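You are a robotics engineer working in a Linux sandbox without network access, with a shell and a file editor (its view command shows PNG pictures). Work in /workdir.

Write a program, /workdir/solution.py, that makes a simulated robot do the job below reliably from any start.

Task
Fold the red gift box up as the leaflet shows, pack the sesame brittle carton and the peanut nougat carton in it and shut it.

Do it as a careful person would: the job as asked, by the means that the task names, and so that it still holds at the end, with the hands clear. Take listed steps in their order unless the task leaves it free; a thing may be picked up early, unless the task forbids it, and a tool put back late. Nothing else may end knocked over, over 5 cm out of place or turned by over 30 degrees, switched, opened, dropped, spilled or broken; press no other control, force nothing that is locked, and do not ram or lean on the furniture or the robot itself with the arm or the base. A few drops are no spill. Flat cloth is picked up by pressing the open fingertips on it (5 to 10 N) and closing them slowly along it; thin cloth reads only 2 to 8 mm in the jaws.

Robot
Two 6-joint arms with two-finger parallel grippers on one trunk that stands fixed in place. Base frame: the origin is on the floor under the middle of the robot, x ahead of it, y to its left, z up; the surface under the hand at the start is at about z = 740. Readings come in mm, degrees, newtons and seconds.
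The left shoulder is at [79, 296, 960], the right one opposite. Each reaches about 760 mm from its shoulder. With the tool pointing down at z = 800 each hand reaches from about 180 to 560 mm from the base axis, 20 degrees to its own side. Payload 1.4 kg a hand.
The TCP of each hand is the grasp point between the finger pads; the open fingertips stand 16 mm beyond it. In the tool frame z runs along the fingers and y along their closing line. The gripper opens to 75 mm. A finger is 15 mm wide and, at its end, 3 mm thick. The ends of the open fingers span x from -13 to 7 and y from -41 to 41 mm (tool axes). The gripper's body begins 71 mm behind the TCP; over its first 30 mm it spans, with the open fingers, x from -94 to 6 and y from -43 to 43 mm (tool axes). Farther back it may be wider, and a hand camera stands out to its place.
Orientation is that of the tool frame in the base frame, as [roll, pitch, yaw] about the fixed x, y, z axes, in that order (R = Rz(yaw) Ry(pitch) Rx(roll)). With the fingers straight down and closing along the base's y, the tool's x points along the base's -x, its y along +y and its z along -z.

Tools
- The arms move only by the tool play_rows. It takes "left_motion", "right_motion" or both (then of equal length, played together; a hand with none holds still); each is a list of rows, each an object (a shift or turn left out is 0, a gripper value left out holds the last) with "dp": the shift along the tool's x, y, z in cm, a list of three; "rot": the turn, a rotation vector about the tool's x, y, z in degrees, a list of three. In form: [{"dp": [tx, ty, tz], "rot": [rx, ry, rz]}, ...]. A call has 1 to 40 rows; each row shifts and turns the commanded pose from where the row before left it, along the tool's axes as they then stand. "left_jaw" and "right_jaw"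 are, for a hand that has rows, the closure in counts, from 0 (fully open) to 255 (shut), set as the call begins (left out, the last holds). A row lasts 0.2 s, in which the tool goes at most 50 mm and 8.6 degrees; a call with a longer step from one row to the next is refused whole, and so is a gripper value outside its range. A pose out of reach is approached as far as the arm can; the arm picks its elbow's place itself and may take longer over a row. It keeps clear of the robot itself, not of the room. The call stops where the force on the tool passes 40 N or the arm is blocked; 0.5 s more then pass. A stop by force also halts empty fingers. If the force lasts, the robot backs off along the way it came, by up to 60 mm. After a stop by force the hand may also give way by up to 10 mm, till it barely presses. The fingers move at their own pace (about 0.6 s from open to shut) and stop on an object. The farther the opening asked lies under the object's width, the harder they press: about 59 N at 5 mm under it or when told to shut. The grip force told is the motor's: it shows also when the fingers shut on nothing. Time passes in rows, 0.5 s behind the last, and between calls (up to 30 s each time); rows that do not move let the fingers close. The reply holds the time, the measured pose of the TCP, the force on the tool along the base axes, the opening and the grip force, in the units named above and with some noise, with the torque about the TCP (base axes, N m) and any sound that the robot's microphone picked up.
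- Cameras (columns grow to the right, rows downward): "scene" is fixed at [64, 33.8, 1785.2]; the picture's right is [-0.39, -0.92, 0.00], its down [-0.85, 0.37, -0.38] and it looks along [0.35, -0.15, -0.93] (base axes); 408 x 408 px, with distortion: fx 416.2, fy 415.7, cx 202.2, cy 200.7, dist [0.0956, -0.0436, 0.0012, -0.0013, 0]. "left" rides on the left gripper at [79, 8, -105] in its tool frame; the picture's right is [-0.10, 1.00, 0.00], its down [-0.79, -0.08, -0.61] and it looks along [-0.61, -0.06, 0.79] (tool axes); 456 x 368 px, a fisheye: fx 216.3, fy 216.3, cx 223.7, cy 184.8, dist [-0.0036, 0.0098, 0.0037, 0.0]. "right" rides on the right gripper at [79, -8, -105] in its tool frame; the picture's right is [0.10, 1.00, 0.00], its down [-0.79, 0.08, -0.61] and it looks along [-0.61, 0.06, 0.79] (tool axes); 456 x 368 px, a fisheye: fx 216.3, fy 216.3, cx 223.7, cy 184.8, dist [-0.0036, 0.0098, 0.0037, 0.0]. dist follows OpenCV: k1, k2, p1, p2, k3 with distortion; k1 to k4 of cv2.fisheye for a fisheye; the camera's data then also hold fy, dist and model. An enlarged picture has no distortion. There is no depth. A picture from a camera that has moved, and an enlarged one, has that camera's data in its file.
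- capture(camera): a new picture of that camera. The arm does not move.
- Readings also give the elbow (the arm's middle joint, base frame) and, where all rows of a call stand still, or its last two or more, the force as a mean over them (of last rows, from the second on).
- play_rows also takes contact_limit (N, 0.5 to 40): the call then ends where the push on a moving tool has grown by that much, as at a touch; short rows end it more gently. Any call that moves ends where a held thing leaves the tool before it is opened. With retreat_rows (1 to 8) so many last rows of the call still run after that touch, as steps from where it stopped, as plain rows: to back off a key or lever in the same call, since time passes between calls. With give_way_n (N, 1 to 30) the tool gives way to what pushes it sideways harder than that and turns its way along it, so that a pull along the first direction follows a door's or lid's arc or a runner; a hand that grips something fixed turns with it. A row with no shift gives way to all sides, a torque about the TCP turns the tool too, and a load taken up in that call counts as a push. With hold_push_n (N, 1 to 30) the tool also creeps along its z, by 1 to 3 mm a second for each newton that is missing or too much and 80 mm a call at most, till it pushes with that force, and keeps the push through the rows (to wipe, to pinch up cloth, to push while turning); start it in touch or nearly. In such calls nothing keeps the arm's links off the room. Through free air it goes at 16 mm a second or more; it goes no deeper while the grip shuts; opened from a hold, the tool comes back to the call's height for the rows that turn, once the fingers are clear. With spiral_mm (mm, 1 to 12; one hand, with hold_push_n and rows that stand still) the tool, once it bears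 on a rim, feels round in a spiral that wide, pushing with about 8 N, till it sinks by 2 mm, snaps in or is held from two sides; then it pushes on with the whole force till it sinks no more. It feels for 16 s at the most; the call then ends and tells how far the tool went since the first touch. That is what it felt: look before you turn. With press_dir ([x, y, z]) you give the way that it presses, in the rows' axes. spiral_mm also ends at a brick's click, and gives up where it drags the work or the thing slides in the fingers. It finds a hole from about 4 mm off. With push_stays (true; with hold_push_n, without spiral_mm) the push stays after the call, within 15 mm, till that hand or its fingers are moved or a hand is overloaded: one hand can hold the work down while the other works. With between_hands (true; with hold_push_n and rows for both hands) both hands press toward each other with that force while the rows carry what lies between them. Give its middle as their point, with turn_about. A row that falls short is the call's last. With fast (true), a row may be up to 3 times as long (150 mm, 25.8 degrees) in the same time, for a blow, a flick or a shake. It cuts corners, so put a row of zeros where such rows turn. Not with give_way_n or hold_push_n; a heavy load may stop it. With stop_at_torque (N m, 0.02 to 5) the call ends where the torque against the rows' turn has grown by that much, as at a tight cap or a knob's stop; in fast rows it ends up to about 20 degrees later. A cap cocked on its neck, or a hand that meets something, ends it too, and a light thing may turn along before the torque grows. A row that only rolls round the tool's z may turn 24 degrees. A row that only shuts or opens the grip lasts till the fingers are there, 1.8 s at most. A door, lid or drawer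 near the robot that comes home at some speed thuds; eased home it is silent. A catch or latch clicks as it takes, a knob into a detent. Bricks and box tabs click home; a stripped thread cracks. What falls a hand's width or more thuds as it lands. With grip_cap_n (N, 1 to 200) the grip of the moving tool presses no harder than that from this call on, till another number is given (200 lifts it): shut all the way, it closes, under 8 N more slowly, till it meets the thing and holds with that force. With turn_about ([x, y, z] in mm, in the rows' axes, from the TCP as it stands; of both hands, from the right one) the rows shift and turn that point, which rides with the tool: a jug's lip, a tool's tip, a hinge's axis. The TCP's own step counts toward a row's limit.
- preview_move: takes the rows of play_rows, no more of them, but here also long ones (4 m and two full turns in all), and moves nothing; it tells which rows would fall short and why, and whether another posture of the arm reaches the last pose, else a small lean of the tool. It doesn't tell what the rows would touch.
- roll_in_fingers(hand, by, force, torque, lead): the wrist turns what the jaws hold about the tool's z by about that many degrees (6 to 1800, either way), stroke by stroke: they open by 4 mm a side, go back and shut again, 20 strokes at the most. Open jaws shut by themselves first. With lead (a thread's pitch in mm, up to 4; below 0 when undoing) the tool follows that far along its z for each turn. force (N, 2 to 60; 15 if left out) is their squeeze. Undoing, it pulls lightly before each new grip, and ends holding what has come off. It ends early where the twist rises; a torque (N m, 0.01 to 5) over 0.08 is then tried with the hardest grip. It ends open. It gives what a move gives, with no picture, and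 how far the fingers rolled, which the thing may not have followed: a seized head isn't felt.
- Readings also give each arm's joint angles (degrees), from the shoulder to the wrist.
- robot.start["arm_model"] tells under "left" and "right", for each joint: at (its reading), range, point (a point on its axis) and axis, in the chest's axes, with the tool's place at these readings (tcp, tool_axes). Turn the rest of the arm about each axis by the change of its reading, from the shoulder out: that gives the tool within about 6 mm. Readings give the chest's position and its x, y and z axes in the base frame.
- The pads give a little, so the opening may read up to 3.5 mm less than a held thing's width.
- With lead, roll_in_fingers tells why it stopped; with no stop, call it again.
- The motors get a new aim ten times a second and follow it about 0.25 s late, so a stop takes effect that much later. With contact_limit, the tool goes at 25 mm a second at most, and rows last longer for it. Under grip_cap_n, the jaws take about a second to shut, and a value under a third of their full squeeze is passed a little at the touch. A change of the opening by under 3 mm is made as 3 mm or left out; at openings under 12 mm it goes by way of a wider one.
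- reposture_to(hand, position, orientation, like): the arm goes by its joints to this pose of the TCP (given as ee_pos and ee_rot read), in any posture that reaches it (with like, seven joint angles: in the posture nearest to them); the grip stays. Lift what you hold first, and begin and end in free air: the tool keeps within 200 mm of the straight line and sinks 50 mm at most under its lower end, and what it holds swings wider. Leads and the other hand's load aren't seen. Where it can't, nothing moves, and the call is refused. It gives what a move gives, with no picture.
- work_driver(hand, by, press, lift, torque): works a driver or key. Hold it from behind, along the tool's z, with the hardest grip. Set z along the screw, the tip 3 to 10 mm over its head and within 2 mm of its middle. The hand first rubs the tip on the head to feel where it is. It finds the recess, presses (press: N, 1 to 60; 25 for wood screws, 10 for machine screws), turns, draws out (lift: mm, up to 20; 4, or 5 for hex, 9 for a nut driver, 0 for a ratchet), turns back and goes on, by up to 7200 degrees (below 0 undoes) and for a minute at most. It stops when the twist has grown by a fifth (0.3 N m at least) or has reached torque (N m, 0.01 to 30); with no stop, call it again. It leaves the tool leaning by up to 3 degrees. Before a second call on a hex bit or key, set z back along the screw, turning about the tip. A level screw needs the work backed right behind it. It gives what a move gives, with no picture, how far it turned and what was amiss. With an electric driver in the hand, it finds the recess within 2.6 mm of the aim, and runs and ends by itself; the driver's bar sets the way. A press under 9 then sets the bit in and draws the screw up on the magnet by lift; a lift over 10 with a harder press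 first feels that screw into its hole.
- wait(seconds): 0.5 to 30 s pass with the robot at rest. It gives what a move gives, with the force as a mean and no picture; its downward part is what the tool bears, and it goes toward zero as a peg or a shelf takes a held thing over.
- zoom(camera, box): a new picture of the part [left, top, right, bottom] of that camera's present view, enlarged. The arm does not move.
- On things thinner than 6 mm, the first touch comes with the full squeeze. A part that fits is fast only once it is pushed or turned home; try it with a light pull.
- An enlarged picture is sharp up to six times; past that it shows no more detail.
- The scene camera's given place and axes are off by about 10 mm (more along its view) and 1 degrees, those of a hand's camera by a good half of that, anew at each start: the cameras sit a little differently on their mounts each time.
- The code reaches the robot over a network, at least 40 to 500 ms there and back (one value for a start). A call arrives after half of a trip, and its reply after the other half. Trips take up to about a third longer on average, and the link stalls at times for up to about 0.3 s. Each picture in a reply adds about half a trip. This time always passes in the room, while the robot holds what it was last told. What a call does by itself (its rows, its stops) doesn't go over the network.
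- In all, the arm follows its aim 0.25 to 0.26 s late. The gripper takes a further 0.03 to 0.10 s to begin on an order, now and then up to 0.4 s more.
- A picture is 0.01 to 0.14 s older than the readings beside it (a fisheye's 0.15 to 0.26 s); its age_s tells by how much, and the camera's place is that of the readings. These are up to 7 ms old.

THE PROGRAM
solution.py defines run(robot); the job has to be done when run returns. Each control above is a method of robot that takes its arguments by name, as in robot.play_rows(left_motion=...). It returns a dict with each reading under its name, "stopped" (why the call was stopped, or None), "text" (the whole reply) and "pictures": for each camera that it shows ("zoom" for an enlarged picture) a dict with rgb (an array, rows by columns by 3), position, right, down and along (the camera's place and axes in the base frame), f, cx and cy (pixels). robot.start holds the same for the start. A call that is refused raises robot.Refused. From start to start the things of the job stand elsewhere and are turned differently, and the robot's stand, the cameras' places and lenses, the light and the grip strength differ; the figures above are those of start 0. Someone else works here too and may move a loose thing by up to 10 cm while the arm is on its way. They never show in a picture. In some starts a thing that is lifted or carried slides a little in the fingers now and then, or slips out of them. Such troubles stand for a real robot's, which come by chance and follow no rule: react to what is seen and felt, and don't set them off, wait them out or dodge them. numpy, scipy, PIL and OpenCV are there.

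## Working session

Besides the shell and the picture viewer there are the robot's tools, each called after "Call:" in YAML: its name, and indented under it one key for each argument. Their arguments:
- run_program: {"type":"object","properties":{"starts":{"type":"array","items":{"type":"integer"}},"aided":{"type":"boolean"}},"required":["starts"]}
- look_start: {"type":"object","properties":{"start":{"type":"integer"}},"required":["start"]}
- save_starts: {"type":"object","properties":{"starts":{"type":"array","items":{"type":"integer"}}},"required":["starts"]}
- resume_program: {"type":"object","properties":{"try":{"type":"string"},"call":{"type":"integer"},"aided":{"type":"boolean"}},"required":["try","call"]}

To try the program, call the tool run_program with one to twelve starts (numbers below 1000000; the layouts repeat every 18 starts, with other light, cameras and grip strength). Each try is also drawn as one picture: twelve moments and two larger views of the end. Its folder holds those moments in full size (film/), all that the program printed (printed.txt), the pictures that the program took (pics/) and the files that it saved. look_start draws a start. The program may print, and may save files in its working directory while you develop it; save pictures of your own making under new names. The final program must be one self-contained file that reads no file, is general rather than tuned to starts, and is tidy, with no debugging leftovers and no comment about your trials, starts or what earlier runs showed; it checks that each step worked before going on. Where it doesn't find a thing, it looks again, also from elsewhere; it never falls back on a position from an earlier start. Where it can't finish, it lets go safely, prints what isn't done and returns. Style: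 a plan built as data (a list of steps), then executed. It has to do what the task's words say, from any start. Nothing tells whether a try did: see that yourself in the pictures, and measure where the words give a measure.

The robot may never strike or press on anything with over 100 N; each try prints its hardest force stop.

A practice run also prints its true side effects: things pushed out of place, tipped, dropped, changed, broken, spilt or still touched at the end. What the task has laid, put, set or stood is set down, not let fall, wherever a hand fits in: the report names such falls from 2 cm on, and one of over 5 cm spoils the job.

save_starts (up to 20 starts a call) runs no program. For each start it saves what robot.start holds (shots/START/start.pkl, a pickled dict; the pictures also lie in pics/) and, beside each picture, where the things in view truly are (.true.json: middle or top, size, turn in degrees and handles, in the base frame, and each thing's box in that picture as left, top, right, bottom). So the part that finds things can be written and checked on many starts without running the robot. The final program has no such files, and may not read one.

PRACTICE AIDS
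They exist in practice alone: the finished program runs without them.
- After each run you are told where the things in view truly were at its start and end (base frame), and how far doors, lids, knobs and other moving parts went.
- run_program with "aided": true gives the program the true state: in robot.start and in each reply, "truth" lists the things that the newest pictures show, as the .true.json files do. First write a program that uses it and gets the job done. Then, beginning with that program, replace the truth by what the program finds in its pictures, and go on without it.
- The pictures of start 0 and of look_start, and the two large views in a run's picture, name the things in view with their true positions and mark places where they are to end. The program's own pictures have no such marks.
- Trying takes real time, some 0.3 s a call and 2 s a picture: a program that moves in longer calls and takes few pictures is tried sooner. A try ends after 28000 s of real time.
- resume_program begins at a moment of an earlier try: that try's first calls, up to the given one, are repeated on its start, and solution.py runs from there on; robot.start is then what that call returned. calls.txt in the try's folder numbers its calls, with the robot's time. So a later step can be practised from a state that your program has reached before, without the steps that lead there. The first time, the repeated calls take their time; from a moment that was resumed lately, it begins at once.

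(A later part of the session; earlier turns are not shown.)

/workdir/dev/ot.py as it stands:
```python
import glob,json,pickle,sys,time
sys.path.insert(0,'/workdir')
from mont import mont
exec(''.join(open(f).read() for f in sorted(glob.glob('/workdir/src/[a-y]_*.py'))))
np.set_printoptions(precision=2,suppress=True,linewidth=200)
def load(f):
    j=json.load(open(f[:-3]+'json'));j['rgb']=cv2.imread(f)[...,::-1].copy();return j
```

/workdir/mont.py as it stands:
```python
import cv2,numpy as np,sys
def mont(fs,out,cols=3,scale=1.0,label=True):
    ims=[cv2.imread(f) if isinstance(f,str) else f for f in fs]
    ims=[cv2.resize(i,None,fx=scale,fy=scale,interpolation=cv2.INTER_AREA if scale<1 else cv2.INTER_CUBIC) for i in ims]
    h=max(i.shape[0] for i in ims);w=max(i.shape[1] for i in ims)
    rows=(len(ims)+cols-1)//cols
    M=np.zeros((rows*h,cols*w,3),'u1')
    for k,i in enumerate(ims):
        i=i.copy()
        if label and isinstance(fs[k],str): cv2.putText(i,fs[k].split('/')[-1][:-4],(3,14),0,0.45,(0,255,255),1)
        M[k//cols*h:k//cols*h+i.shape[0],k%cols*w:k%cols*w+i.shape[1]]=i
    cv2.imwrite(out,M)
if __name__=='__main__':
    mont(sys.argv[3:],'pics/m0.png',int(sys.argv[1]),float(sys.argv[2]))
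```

```bash
cd /workdir; ls shots/0 shots/0/pics; python3 - <<'E'
import json,pickle
t=json.load(open('shots/0/pics/000_scene.true.json'))
for x in t if isinstance(t,list) else t['things']: print({k:v for k,v in x.items() if k!='box'})
d=pickle.load(open('shots/0/start.pkl','rb'));print(d.keys());print(d['text'][:1500])
print(d['arm_model']['left']['range'])
E
```

```text
shots/0:
pics
start.pkl

shots/0/pics:
000_left.json
000_left.png
000_left.true.json
000_right.json
000_right.png
000_right.true.json
000_scene.json
000_scene.png
000_scene.true.json
{'name': 'red gift box', 'centre': [400.0, -45.0, 741.0], 'size': [156.0, 107.0, 2.0], 'yaw': -127.0, 'tilt': 0, 'foot_top_z': [740.0, 742.0]}
{'name': 'sesame brittle carton', 'centre': [547.0, 163.0, 749.0], 'size': [112.0, 40.0, 18.0], 'yaw': -32.0, 'tilt': 0, 'foot_top_z': [740.0, 758.0]}
{'name': 'red gift box inside', 'top': [404.0, -48.0, 742.0], 'size': [117.0, 81.0], 'yaw': -127.0}
{'name': 'peanut nougat carton', 'centre': [327.0, 317.0, 749.0], 'size': [112.0, 40.0, 18.0], 'yaw': -29.0, 'tilt': 0, 'foot_top_z': [740.0, 758.0]}
{'name': 'price ticket', 'centre': [386.0, -440.0, 768.0], 'size': [48.0, 2.0, 40.0], 'yaw': -90.0, 'tilt': 3, 'foot_top_z': [748.0, 788.0]}
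{'name': 'catch cup', 'centre': [335.0, -548.0, 757.0], 'size': [54.0, 105.0, 34.0], 'yaw': -82.0, 'tilt': 0, 'foot_top_z': [740.0, 774.0]}
{'name': 'wheel housing', 'centre': [465.0, -540.0, 783.0], 'size': [56.0, 74.0, 87.0], 'yaw': -96.0, 'tilt': 0, 'foot_top_z': [740.0, 827.0]}
{'name': 'ticket rest', 'centre': [385.0, -440.0, 749.0], 'size': [72.0, 44.0, 18.0], 'yaw': -90.0, 'tilt': 0, 'foot_top_z': [740.0, 758.0]}
{'name': 'red gift box left front ear', 'centre': [395.0, 83.0, 741.0], 'handles': [[409.0, 95.0, 741.0]], 'moves': 'turns', 'axis': [0.8, -0.6, 0.0], 'pivot': [379.0, 65.0, 741.0], 'now': -0.0, 'shut_open': [90.0, 0.0]}
{'name': 'dispenser stand', 'centre': [433.0, -680.0, 790.0], 'size': [120.0, 155.0, 100.0], 'yaw': -90.0, 'tilt': 0, 'foot_top_z': [740.0, 840.0]}
{'name': 'green lead', 'centre': [372.0, 440.0, 742.0], 'corners': [[289.0, 454.0, 742.0], [290.0, 422.0, 742.0], [471.0, 418.0, 746.0], [471.0, 462.0, 745.0]], 'top_z': 746.0}
{'name': 'red gift box front wall', 'centre': [335.0, 4.0, 741.0], 'moves': 'turns', 'axis': [0.6, 0.8, 0.0], 'pivot': [358.0, -13.0, 741.0], 'now': 0.0, 'shut_open': [90.0, 0.0]}
{'name': 'red gift box left inner wall', 'centre': [502.0, 91.0, 741.0], 'handles': [[514.0, 107.0, 741.0]], 'moves': 'turns', 'axis': [0.8, -0.6, 0.0], 'pivot': [485.0, 68.0, 741.0], 'now': 0.0, 'shut_open': [90.0, 0.0]}
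{'name': 'red gift box left wall top', 'centre': [483.0, 66.0, 741.0], 'moves': 'turns', 'axis': [0.8, -0.6, 0.0], 'pivot': [482.0, 64.0, 741.0], 'now': 0.0, 'shut_open': [90.0, 0.0]}
{'name': 'red gift box left outer wall', 'centre': [465.0, 41.0, 741.0], 'moves': 'turns', 'axis': [0.8, -0.6, 0.0], 'pivot': [447.0, 17.0, 741.0], 'now': -0.0, 'shut_open': [90.0, 0.0]}
{'name': 'green round plug', 'centre': [492.0, 418.0, 746.0], 'size': [12.0, 12.0, 46.0], 'yaw': -90.0, 'tilt': 90, 'foot_top_z': [740.0, 752.0]}
dict_keys(['stopped', 'text', 'clock', 'left_ee_pos', 'left_ee_rot', 'left_force', 'left_ft_torque', 'left_opening', 'left_grip_force', 'left_joint angles', 'left_elbow', 'right_ee_pos', 'right_ee_rot', 'right_force', 'right_ft_torque', 'right_opening', 'right_grip_force', 'right_joint angles', 'right_elbow', 'chest position', 'chest axes', 'pictures', 'arm_model'])
clock: 0.0
left_ee_pos: [321.1, 230.4, 950.7]
left_ee_rot: [-179.8, 0.2, -179.9]
left_force: [-0.8, -0.6, 0.3]
left_ft_torque: [0.03, 0.03, 0.05]
left_opening: 75.0
left_grip_force: 0.0
left_joint angles: [12.8, 9.0, 0.0, 101.5, 69.3, 89.9, 12.9]
left_elbow: [120.0, 285.9, 1221.0]
right_ee_pos: [356.2, -477.1, 951.3]
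right_ee_rot: [-178.6, -0.1, 179.5]
right_force: [0.7, -0.3, -0.1]
right_ft_torque: [-0.03, 0.01, -0.01]
right_opening: 75.0
right_grip_force: 0.1
right_joint angles: [-27.0, 24.5, 0.0, 81.3, 73.7, 91.3, -26.5]
right_elbow: [175.1, -359.2, 1200.0]
chest position: [0.1, 0.0, 960.1]
chest axes: [[1.0, 0.0004, 0.0], [-0.0004, 1.0, 0.0], [0.0, 0.0, 1.0]]
[[-148.0, 173.0], [-88.0, 118.0], [0.0, 0.0], [2.0, 175.0], [-88.0, 88.0], [2.0, 178.0], [-118.0, 118.0]]
```

```bash
cd /workdir; python3 mont.py 3 1.0 shots/3/pics/000_{scene,left,right}.png shots/7/pics/000_{scene,left,right}.png shots/8/pics/000_{scene,left,right}.png; cat dev/plan.py
```

```text
exec(open('/workdir/dev/ot.py').read());exec(open('/workdir/dev/clear.py').read())
np.set_printoptions(precision=0,suppress=True,linewidth=200)
class Fake: start=pickle.load(open('/workdir/shots/14/start.pkl','rb'))
g=Rig(Fake);b=g.belief
for h in HANDS: g.arms[h].error[:]=0
def setbox(x=365,y=0,yaw=-90,**ang):
    b.mean[b.BOX]=x,y,yaw;b.mean[b.ANGLES]=0
    for k,v in ang.items():
        for n in FOLDS:
            if k==(''.join(w[0] for w in n.split()) if ' ' in n else n): b.mean[b.ANGLES][FOLDS.index(n)]=v
def chk(tag='',left=None,right=None,lo=0,ro=0,lim=10):
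    C={};D={};s=tag
    for h,w,o in(('left',left,lo),('right',right,ro)):
        if w is None: continue
        q=g.posture(h,g.on_box(w))
        if q is None: s+=' | %s UNREACH'%h[0];continue
        C[h]=cloud(g.arms[h],q,o,h)
        W=g.on_box(w);p,rot,P,Z=g.arms[h].chain(q);q2=q+np.cross(Z,p+rot@W[9:]-P)@W[6:9]/STIFFNESS;D[h]=cloud(g.arms[h],q2,o,h)
        if W[6:9].any(): s+=' | cmd room %.0f dev %.0f'%(g.arms[h].room(q2),np.linalg.norm(g.arms[h].chain(q2)[0]-p))
        s+=' | %s room %.0f(J%d) '%(h[0],g.arms[h].room(q),1+np.argmin(np.minimum(q-g.arms[h].limits[:,0],g.arms[h].limits[:,1]-q)))+' '.join('%s/%s=%.0f'%(k[0],k[1].replace(' ','_'),v) for k,v in box_gaps(C[h],b,lim=lim).items())
    if len(C)==2: s+=' | gap %.0f %s-%s'%hand_gap(C['left'],C['right'])
    if len(C)==2: s+=' cmd %.0f %s-%s'%min(hand_gap(D['left'],D['right']),hand_gap(C['left'],D['right']),hand_gap(D['left'],C['right']))
    print(s)
def gaps(h,w,op=0,ignore=(),other=None):
    q=g.posture(h,g.on_box(w))
    if q is None: return {('unreach',''):-50}
    C=cloud(g.arms[h],q,op,h);G=box_gaps(C,b,lim=40)
    G={k:v for k,v in G.items() if not(k[0]=='tip' and k[1] in ignore) and k not in ignore}
    for k in G:
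        if k[0]=='tip': G[k]+=6
        if k[0]=='finger': G[k]+=3
    G['room','']=(g.arms[h].room(q)-8)*1.5
    if other is not None: d=hand_gap(C,other);G['other',d[1]+'-'+d[2]]=d[0]-8
    return G
def best(h,states,op=0,ignore=(),other=None,start=None,n=120,cxs=(290,395),seed=0):
    """states: list of (angles, function(heading,lean)->waypoint)"""
    rng=np.random.default_rng(seed)
    def score(o,stop=-1e9):
        worst=(1e9,)
        for cx in cxs:
            for i,(ang,f) in enumerate(states):
                setbox(cx,**ang);oc=None
                if other: oh='left' if h=='right' else 'right';oc=cloud(g.arms[oh],g.posture(oh,g.on_box(other[0])),other[1],oh)
                G=gaps(h,f(o[0],o[1:]),op,ignore,oc);k=min(G,key=G.get);worst=min(worst,(G[k],i,k,cx))
                if worst[0]<stop: return worst
        return worst
    out=[]
    for o in start:
        o=vec(o);s=score(o)
        for k in range(n):
            t=np.round(o+rng.normal(size=3)*[20,10,10]*(1-.8*k/n));u=score(t,s[0])
            if u[0]>s[0]: o,s=t,u
        print('  ',h,o,'%.1f'%s[0],s[1:])
def hold(at,heading,lean,F=15):
    lean=lean*vec(cos(heading),sin(heading));return aim(vec(at,1),heading,lean,(0,0,-F),lowest(heading,lean))
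_FP2=np.vstack([_seg(a,c,2) for a,c in zip(_PROF[:-1],_PROF[1:])]);_FT2=np.interp(-_FP2[:,1],[-16,0,15,35,55,70],[3,5.5,8,15,23,24])
def fingers(op,sides=(-1,1)): return np.vstack([np.c_[_FP2[:,0],s*(op/2+t),_FP2[:,1]] for s in sides for t in(0*_FT2,_FT2)])
def touch(w,name,op=0,sides=(-1,1),face=1):
    """shift w along the panel's normal so that the finger just touches its outer face; returns w, contact (flat coords)"""
    S=b.shape;i=NAMES.index(name);R=tool(*w[3:6]);X=((fingers(op,sides)-w[9:])@R.T+w[:3]-S.shift[i])@S.rot[i]
    O=OUTLINES[i];E=np.roll(O,-1,0)-O;N=unit(np.c_[E[:,1],-E[:,0]]);ins=(X[:,:2]@N.T-(O*N).sum(1)).max(1)<=0
    if not ins.any(): return w,None
    k=np.argmax(np.where(ins,face*X[:,2],-99));w=w.copy();w[:3]-=S.rot[i][:,2]*(X[k,2]-(0 if face>0 else 1.6));return w,X[k,:2]
def sweep(h,keys,op=0,ignore=(),other=None,cxs=(290,390),variants=({},),n=4,lim=12):
    """keys: list of (angles, waypoint); prints the least gaps along the way"""
    worst={}
    for cx in cxs:
      for v in variants:
        for j in range(len(keys)-1):
            for t in np.linspace(0,1,n+1):
                (a,w),(c,u)=keys[j],keys[j+1];ang={k:a.get(k,0)*(1-t)+c.get(k,0)*t for k in {**a,**c}};ang.update(v);setbox(cx,**ang);oc=None
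                if other: oh='left' if h=='right' else 'right';oc=cloud(g.arms[oh],g.posture(oh,g.on_box(other[0])),other[1],oh)
                for k,d in gaps(h,w*(1-t)+u*t,op,ignore,oc).items():
                    if d<worst.get(k,(lim,))[0]: worst[k]=(d,j+t,cx)
    print('  ',h,' '.join('%s/%s=%.0f@%.1f,%d'%(k[0],k[1].replace(' ','_'),*v) for k,v in sorted(worst.items(),key=lambda x:x[1])) or 'clear')
```

View /workdir/pics/m0.png

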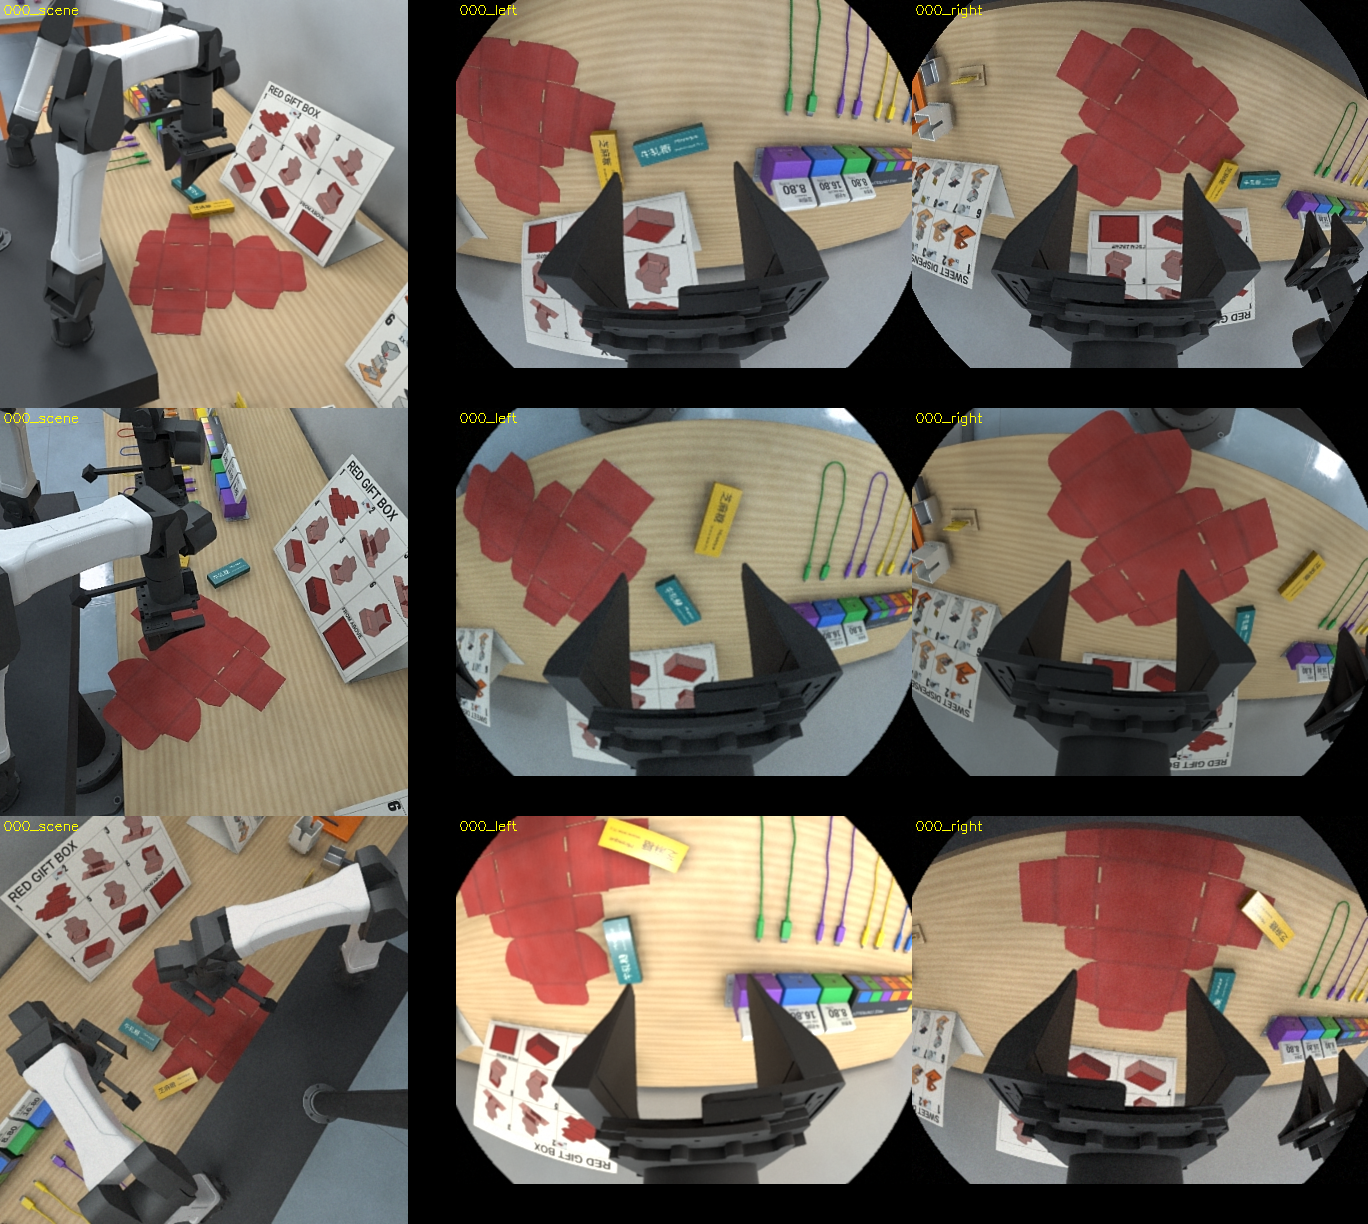

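```bash
cd /workdir; cat dev/clear.py; python3 - <<'E'
import pickle,json,numpy as np
for s in range(18):
    d=pickle.load(open(f'shots/{s}/start.pkl','rb'));T={}
    for c in('scene','left','right'):
        t=json.load(open(f'shots/{s}/pics/000_{c}.true.json'))
        for x in t if isinstance(t,list) else t['things']: T[x['name']]=x
    f=lambda n:(T[n]['centre'][:2],T[n].get('yaw')) if n in T else None
    print(s,np.round(d['left_ee_pos']),np.round(d['right_ee_pos']),f('red gift box'),f('sesame brittle carton'),f('peanut nougat carton'),f('green lead') and f('green lead')[0])
E
```

```text
from scipy.spatial import cKDTree
def _seg(a,b,gap=7):
    a,b=vec(a),vec(b);return np.linspace(a,b,max(2,int(np.linalg.norm(b-a)/gap)+1))
_PROF=[(6.5,-62),(6.5,16),(-4,16),(-14,2),(-30,-18),(-48,-34),(-65,-43),(-90,-50),(-94,-62)]
_FP=np.vstack([_seg(a,b,5) for a,b in zip(_PROF[:-1],_PROF[1:])]+[_seg((-20,-10),(-20,-60)),_seg((-50,-40),(-50,-60))])
_FT=np.interp(-_FP[:,1],[-16,0,15,35,55,70],[3,5.5,8,15,23,24])
_PLATE=np.vstack([_seg((x,-43,z),(x,43,z),10) for x in(-94,-60,-25,7) for z in(-62,-95)]+[_seg((-94,y,z),(7,y,z),10) for y in(-43,43) for z in(-62,-95)])
def cloud(arm,q,opening,hand):
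    p,R,P,Z=arm.true_chain(q);parts={}
    f=np.vstack([np.c_[_FP[:,0],s*(opening/2+t),_FP[:,1]] for s in(-1,1) for t in(0*_FT,_FT)])
    parts['tip']=(f[f[:,2]>-10]@R.T+p,0);parts['finger']=(f[f[:,2]<=-10]@R.T+p,0);parts['plate']=(_PLATE@R.T+p,0)
    parts['body']=(_seg((-44,0,-110),(-44,0,-190),12)@R.T+p,29);parts['stalk']=(_seg((-10,0,-123),(70,0,-121),8)@R.T+p,5)
    parts['cam']=(vec(85,8 if hand=='left' else -8,-121)[None]@R.T+p,20)
    c=p+R@vec(-44,0,-166);d=unit(P[4]-c);up=unit(P[3]-c+d*25)
    parts['j5']=(np.array([c+d*50+up*5,c+d*64+up*5]),38);parts['j4']=(P[3][None],42);parts['fore']=(_seg(P[3]+unit(P[2]-P[3])*40,P[2],20),42)
    return parts
def hand_gap(A,B):
    best=(1e9,)
    for n,(P,r) in A.items():
        for m,(Q,s) in B.items():
            d=np.sqrt(((P[:,None]-Q[None])**2).sum(-1).min())-r-s
            if d<best[0]: best=(d,n,m)
    return best
def box_gaps(parts,b,shape=None,lim=12):
    shape=shape or b.shape;out={}
    for n,(P,r) in parts.items():
        X=b.to_box(P)
        if n!='tip' and X[:,2].min()-r<lim: out[n,'table']=X[:,2].min()-r
        for name,O,R,t in zip(NAMES,OUTLINES,shape.rot,shape.shift):
            if abs(R[2,2]-1)<1e-3 and abs(t[2])<1: continue
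            x=(X-t)@R;E=np.roll(O,-1,0)-O;N=unit(np.c_[E[:,1],-E[:,0]])
            side=np.maximum(0,(x[:,:2]@N.T-(O*N).sum(1)).max(1));d=np.hypot(side,x[:,2]-.8).min()-r-.8
            if d<lim: out[n,name]=d
    return out
0 [321. 230. 951.] [ 356. -477.  951.] ([400.0, -45.0], -127.0) ([547.0, 163.0], -32.0) ([327.0, 317.0], -29.0) [372.0, 440.0]
1 [385. 218. 950.] [265. -65. 997.] ([292.0, -57.0], -81.0) ([280.0, 253.0], -171.0) ([453.0, 182.0], -118.0) None
2 [286. 424. 995.] [ 314. -233.  990.] ([433.0, -195.0], -114.0) ([371.0, 37.0], -6.0) ([554.0, 164.0], 149.0) [422.0, 290.0]
3 [383. 188. 953.] [ 302. -142. 1024.] ([336.0, -95.0], -116.0) ([476.0, 72.0], -6.0) ([455.0, 179.0], 102.0) None
4 [321. 531. 953.] [ 306. -132. 1005.] ([332.0, -115.0], -51.0) ([277.0, 189.0], 70.0) ([383.0, 208.0], 114.0) [272.0, 340.0]
5 [335. 514. 953.] [ 342. -198.  952.] ([349.0, -107.0], -79.0) ([383.0, 131.0], -133.0) ([559.0, 123.0], 86.0) [372.0, 340.0]
6 [293. 415. 950.] [ 328. -219.  994.] ([289.0, -189.0], -97.0) ([291.0, 102.0], 45.0) ([467.0, 106.0], 11.0) [322.0, 290.0]
7 [346. 191. 952.] [324. -92. 953.] ([437.0, -29.0], 131.0) ([384.0, 239.0], -18.0) ([538.0, 170.0], 22.0) None
8 [366. 209. 951.] [270. -56. 952.] ([258.0, -35.0], -94.0) ([262.0, 158.0], -119.0) ([420.0, 107.0], -178.0) None
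9 [ 273.  447. 1015.] [ 344. -195.  952.] ([355.0, -129.0], -98.0) ([377.0, 206.0], 6.0) ([438.0, 36.0], 150.0) None
10 [ 237.  492. 1000.] [327. -78. 953.] ([435.0, -26.0], 158.0) ([254.0, 164.0], -81.0) ([499.0, 225.0], 158.0) None
11 [272.  54. 997.] [ 288. -169.  999.] ([559.0, -168.0], 150.0) ([372.0, 223.0], 133.0) ([377.0, -1.0], 29.0) [422.0, 340.0]
12 [366. 307. 952.] [ 374. -446.  952.] ([405.0, -19.0], -76.0) ([329.0, 228.0], -170.0) ([376.0, 350.0], -132.0) [372.0, 440.0]
13 [ 258.  465. 1009.] [ 363. -157.  952.] ([319.0, -81.0], -74.0) ([369.0, 101.0], 148.0) ([555.0, 172.0], 89.0) None
14 [297. 258. 950.] [ 372. -456.  952.] ([423.0, 9.0], -83.0) ([407.0, 272.0], 161.0) ([515.0, 231.0], -90.0) [422.0, 440.0]
15 [296. 401. 979.] [ 358. -294.  952.] ([343.0, -192.0], -88.0) ([295.0, 74.0], -57.0) ([427.0, 17.0], 129.0) None
16 [351. 187. 952.] [ 308. -129.  981.] ([307.0, -94.0], -55.0) ([457.0, 134.0], -90.0) ([363.0, 185.0], -85.0) None
17 [335. 515. 952.] [ 292. -162. 1000.] ([289.0, -119.0], -109.0) ([324.0, 192.0], -29.0) ([545.0, 104.0], 67.0) None
```

```bash
cd /workdir; cat > dev/col.py <<'E'
exec(open('/workdir/dev/ot.py').read())
def truth(s):
    T={}
    for c in('scene','left','right'):
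        t=json.load(open(f'/workdir/shots/{s}/pics/000_{c}.true.json'))
        for x in t if isinstance(t,list) else t['things']: T.setdefault(x['name'],x);T[c,x['name']]=x
    return T
def table_colour(rgb):
    r,g,b=rgb.reshape(-1,3).T.astype(float)+1
    m=(g/r>.72)&(g/r<1.02)&(b/g>.55)&(b/g<.92)&(r>70)
    return np.median(rgb.reshape(-1,3)[m],0),m.mean()
for s in range(36):
    T=truth(s);o=str(s)
    for c in('left','right'):
        rgb=cv2.imread(f'shots/{s}/pics/000_{c}.png')[...,::-1];w,fr=table_colour(rgb);o+=' | %s %.2f'%(w.astype(int),fr)
        for n in('sesame brittle carton','peanut nougat carton'):
            if (c,n) in T:
                l,t,r,b=T[c,n]['box'];x,y=int((l+r)/2),int((t+b)/2)
                p=rgb[max(0,y-4):y+5,max(0,x-4):x+5].reshape(-1,3)
                if len(p): o+=' %s%s'%(n[0],(100*np.median(p,0)/w).astype(int))
    print(o)
E
python3 dev/col.py
```

```text
Traceback (most recent call last):
  File "/workdir/dev/col.py", line 18, in <module>
    l,t,r,b=T[c,n]['box'];x,y=int((l+r)/2),int((t+b)/2)
            ~~~~~~^^^^^^^
KeyError: 'box'
```

```bash
cd /workdir; python3 -c "
import json;t=json.load(open('shots/0/pics/000_left.true.json'));print(type(t));t=t if isinstance(t,list) else t['things'];print(t[0].keys(),t[1])"
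```

```text
<class 'dict'>
dict_keys(['name', 'centre', 'size', 'yaw', 'tilt', 'foot_top_z', 'box']) {'name': 'sesame brittle carton', 'centre': [547.0, 163.0, 749.0], 'size': [112.0, 40.0, 18.0], 'yaw': -32.0, 'tilt': 0, 'foot_top_z': [740.0, 758.0], 'box': [190, 180, 229, 227]}
```

```bash
cd /workdir; sed -i "s/if (c,n) in T:/if 'box' in T.get((c,n),{}):/" dev/col.py; python3 dev/col.py
```

```text
0 | [176 166 137] 0.37 s[84 78 33] p[ 76 107 135] | [141 129 106] 0.36 s[85 80 38]
1 | [162 149 134] 0.30 s[107 101  48] p[ 35  79 102] | [183 178 155] 0.28 s[113 107  53] p[ 31  78 101]
2 | [160 139 104] 0.28 s[95 86 33] p[25 68 93] | [168 154 119] 0.25 s[122 116  73] p[ 33  77 102]
3 | [180 163 134] 0.39 s[82 78 45] p[27 70 94] | [161 145 117] 0.33 s[101  95  40] p[29 73 97]
4 | [156 132  96] 0.46 s[107  99  23] p[ 30  75 102] | [167 144 109] 0.36 s[99 94 57] p[ 38  84 114]
5 | [180 168 139] 0.39 s[82 71 29] p[ 32  78 102] | [188 171 140] 0.31 s[113 107  45] p[28 71 95]
6 | [207 191 161] 0.39 s[111 101  29] p[ 33  79 104] | [188 172 140] 0.31 s[107 102  51] p[ 32  79 104]
7 | [164 155 125] 0.36 s[75 73 45] p[ 55  96 123] | [150 136 105] 0.28 s[100  94  52] p[ 52  95 124]
8 | [253 222 171] 0.40 s[100 114  84] p[ 60  88 115] | [189 166 131] 0.30 s[128 129 110] p[29 70 93]
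9 | [169 155 123] 0.28 s[130 127 117] p[27 72 97] | [169 156 126] 0.30 s[100  90  42] p[ 27  75 103]
10 | [173 164 143] 0.30 s[78 72 26] p[21 46 60] | [164 152 129] 0.35 s[122 116  71] p[ 29  78 104]
11 | [206 175 133] 0.31 s[122 117  71] p[108 132 168] | [206 196 159] 0.25 s[101  96  50] p[ 69 108 136]
12 | [170 157 126] 0.41 s[125 128 121] p[30 71 95] | [172 153 122] 0.41
13 | [158 150 124] 0.31 s[113 106  43] | [139 128 102] 0.34 s[134 126  61] p[ 36  89 117]
14 | [171 163 132] 0.28 s[114 106  42] p[27 74 99] | [150 139 110] 0.37 p[ 43  86 115]
15 | [156 136 107] 0.36 s[88 80 29] p[ 27  77 102] | [147 136 108] 0.34 s[110 102  33] p[ 29  76 104]
16 | [176 167 136] 0.38 s[113 105  42] p[28 72 94] | [151 141 112] 0.34 s[120 111  43] p[ 39  84 112]
17 | [183 168 133] 0.44 s[106  98  36] p[31 74 97] | [177 159 124] 0.31 s[104  97  38] p[ 32  78 104]
18 | [162 148 117] 0.36 s[90 84 40] p[ 64  98 129] | [146 140 117] 0.36 s[88 77 45]
19 | [165 152 116] 0.40 s[116 109  56] p[ 40  75 101] | [157 143 108] 0.31 s[124 118  54] p[ 33  78 105]
20 | [229 202 167] 0.26 s[94 90 41] p[27 73 96] | [245 212 168] 0.28 s[104 112  71] p[32 73 95]
21 | [181 154 117] 0.39 s[110 101  40] p[30 75 99] | [154 139 109] 0.32 s[120 112  43] p[ 37  85 112]
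22 | [174 161 127] 0.38 s[112 105  56] p[30 66 88] | [186 166 129] 0.37 s[79 75 37] p[25 57 75]
23 | [200 178 137] 0.31 s[101  94  44] p[31 75 98] | [170 152 119] 0.27 s[121 116  67] p[28 73 97]
24 | [177 158 120] 0.42 s[104  95  25] p[28 72 96] | [181 156 118] 0.33 s[117 108  38] p[ 29  76 103]
25 | [216 198 155] 0.30 s[93 88 50] p[25 67 88] | [176 154 119] 0.26 s[107 102  56] p[28 75 99]
26 | [156 139 105] 0.39 s[121 115  77] p[ 54  82 112] | [149 132 100] 0.33 s[122 116  65] p[28 71 98]
27 | [177 155 114] 0.36 s[85 81 50] p[ 32  74 100] | [148 126  91] 0.38 s[93 87 34] p[ 27  73 100]
28 | [173 151 116] 0.42 s[133 141 143] p[25 73 97] | [164 151 115] 0.35 s[117 111  61] p[ 28  76 103]
29 | [191 185 146] 0.33 s[117 116  82] p[ 82 109 141] | [208 183 144] 0.30 p[ 46  86 109]
30 | [140 135 114] 0.40 s[120 114  77] p[17 65 89] | [160 147 120] 0.40
31 | [172 174 145] 0.14 s[114 106  45] p[28 60 78] | [189 176 142] 0.32 s[123 117  69] p[ 29  77 103]
32 | [153 146 121] 0.34 s[110 102  42] p[25 71 96] | [150 142 116] 0.36 p[ 45  87 116]
33 | [187 171 143] 0.37 s[83 78 27] p[28 74 98] | [167 147 118] 0.35 s[122 114  38] p[ 35  85 112]
34 | [182 165 133] 0.37 s[118 109  40] p[33 73 96] | [147 136 108] 0.33 s[121 112  43] p[ 40  81 108]
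35 | [220 196 153] 0.36 s[99 95 54] p[30 69 90] | [200 175 139] 0.30 s[112 106  51] p[ 30  77 102]
```

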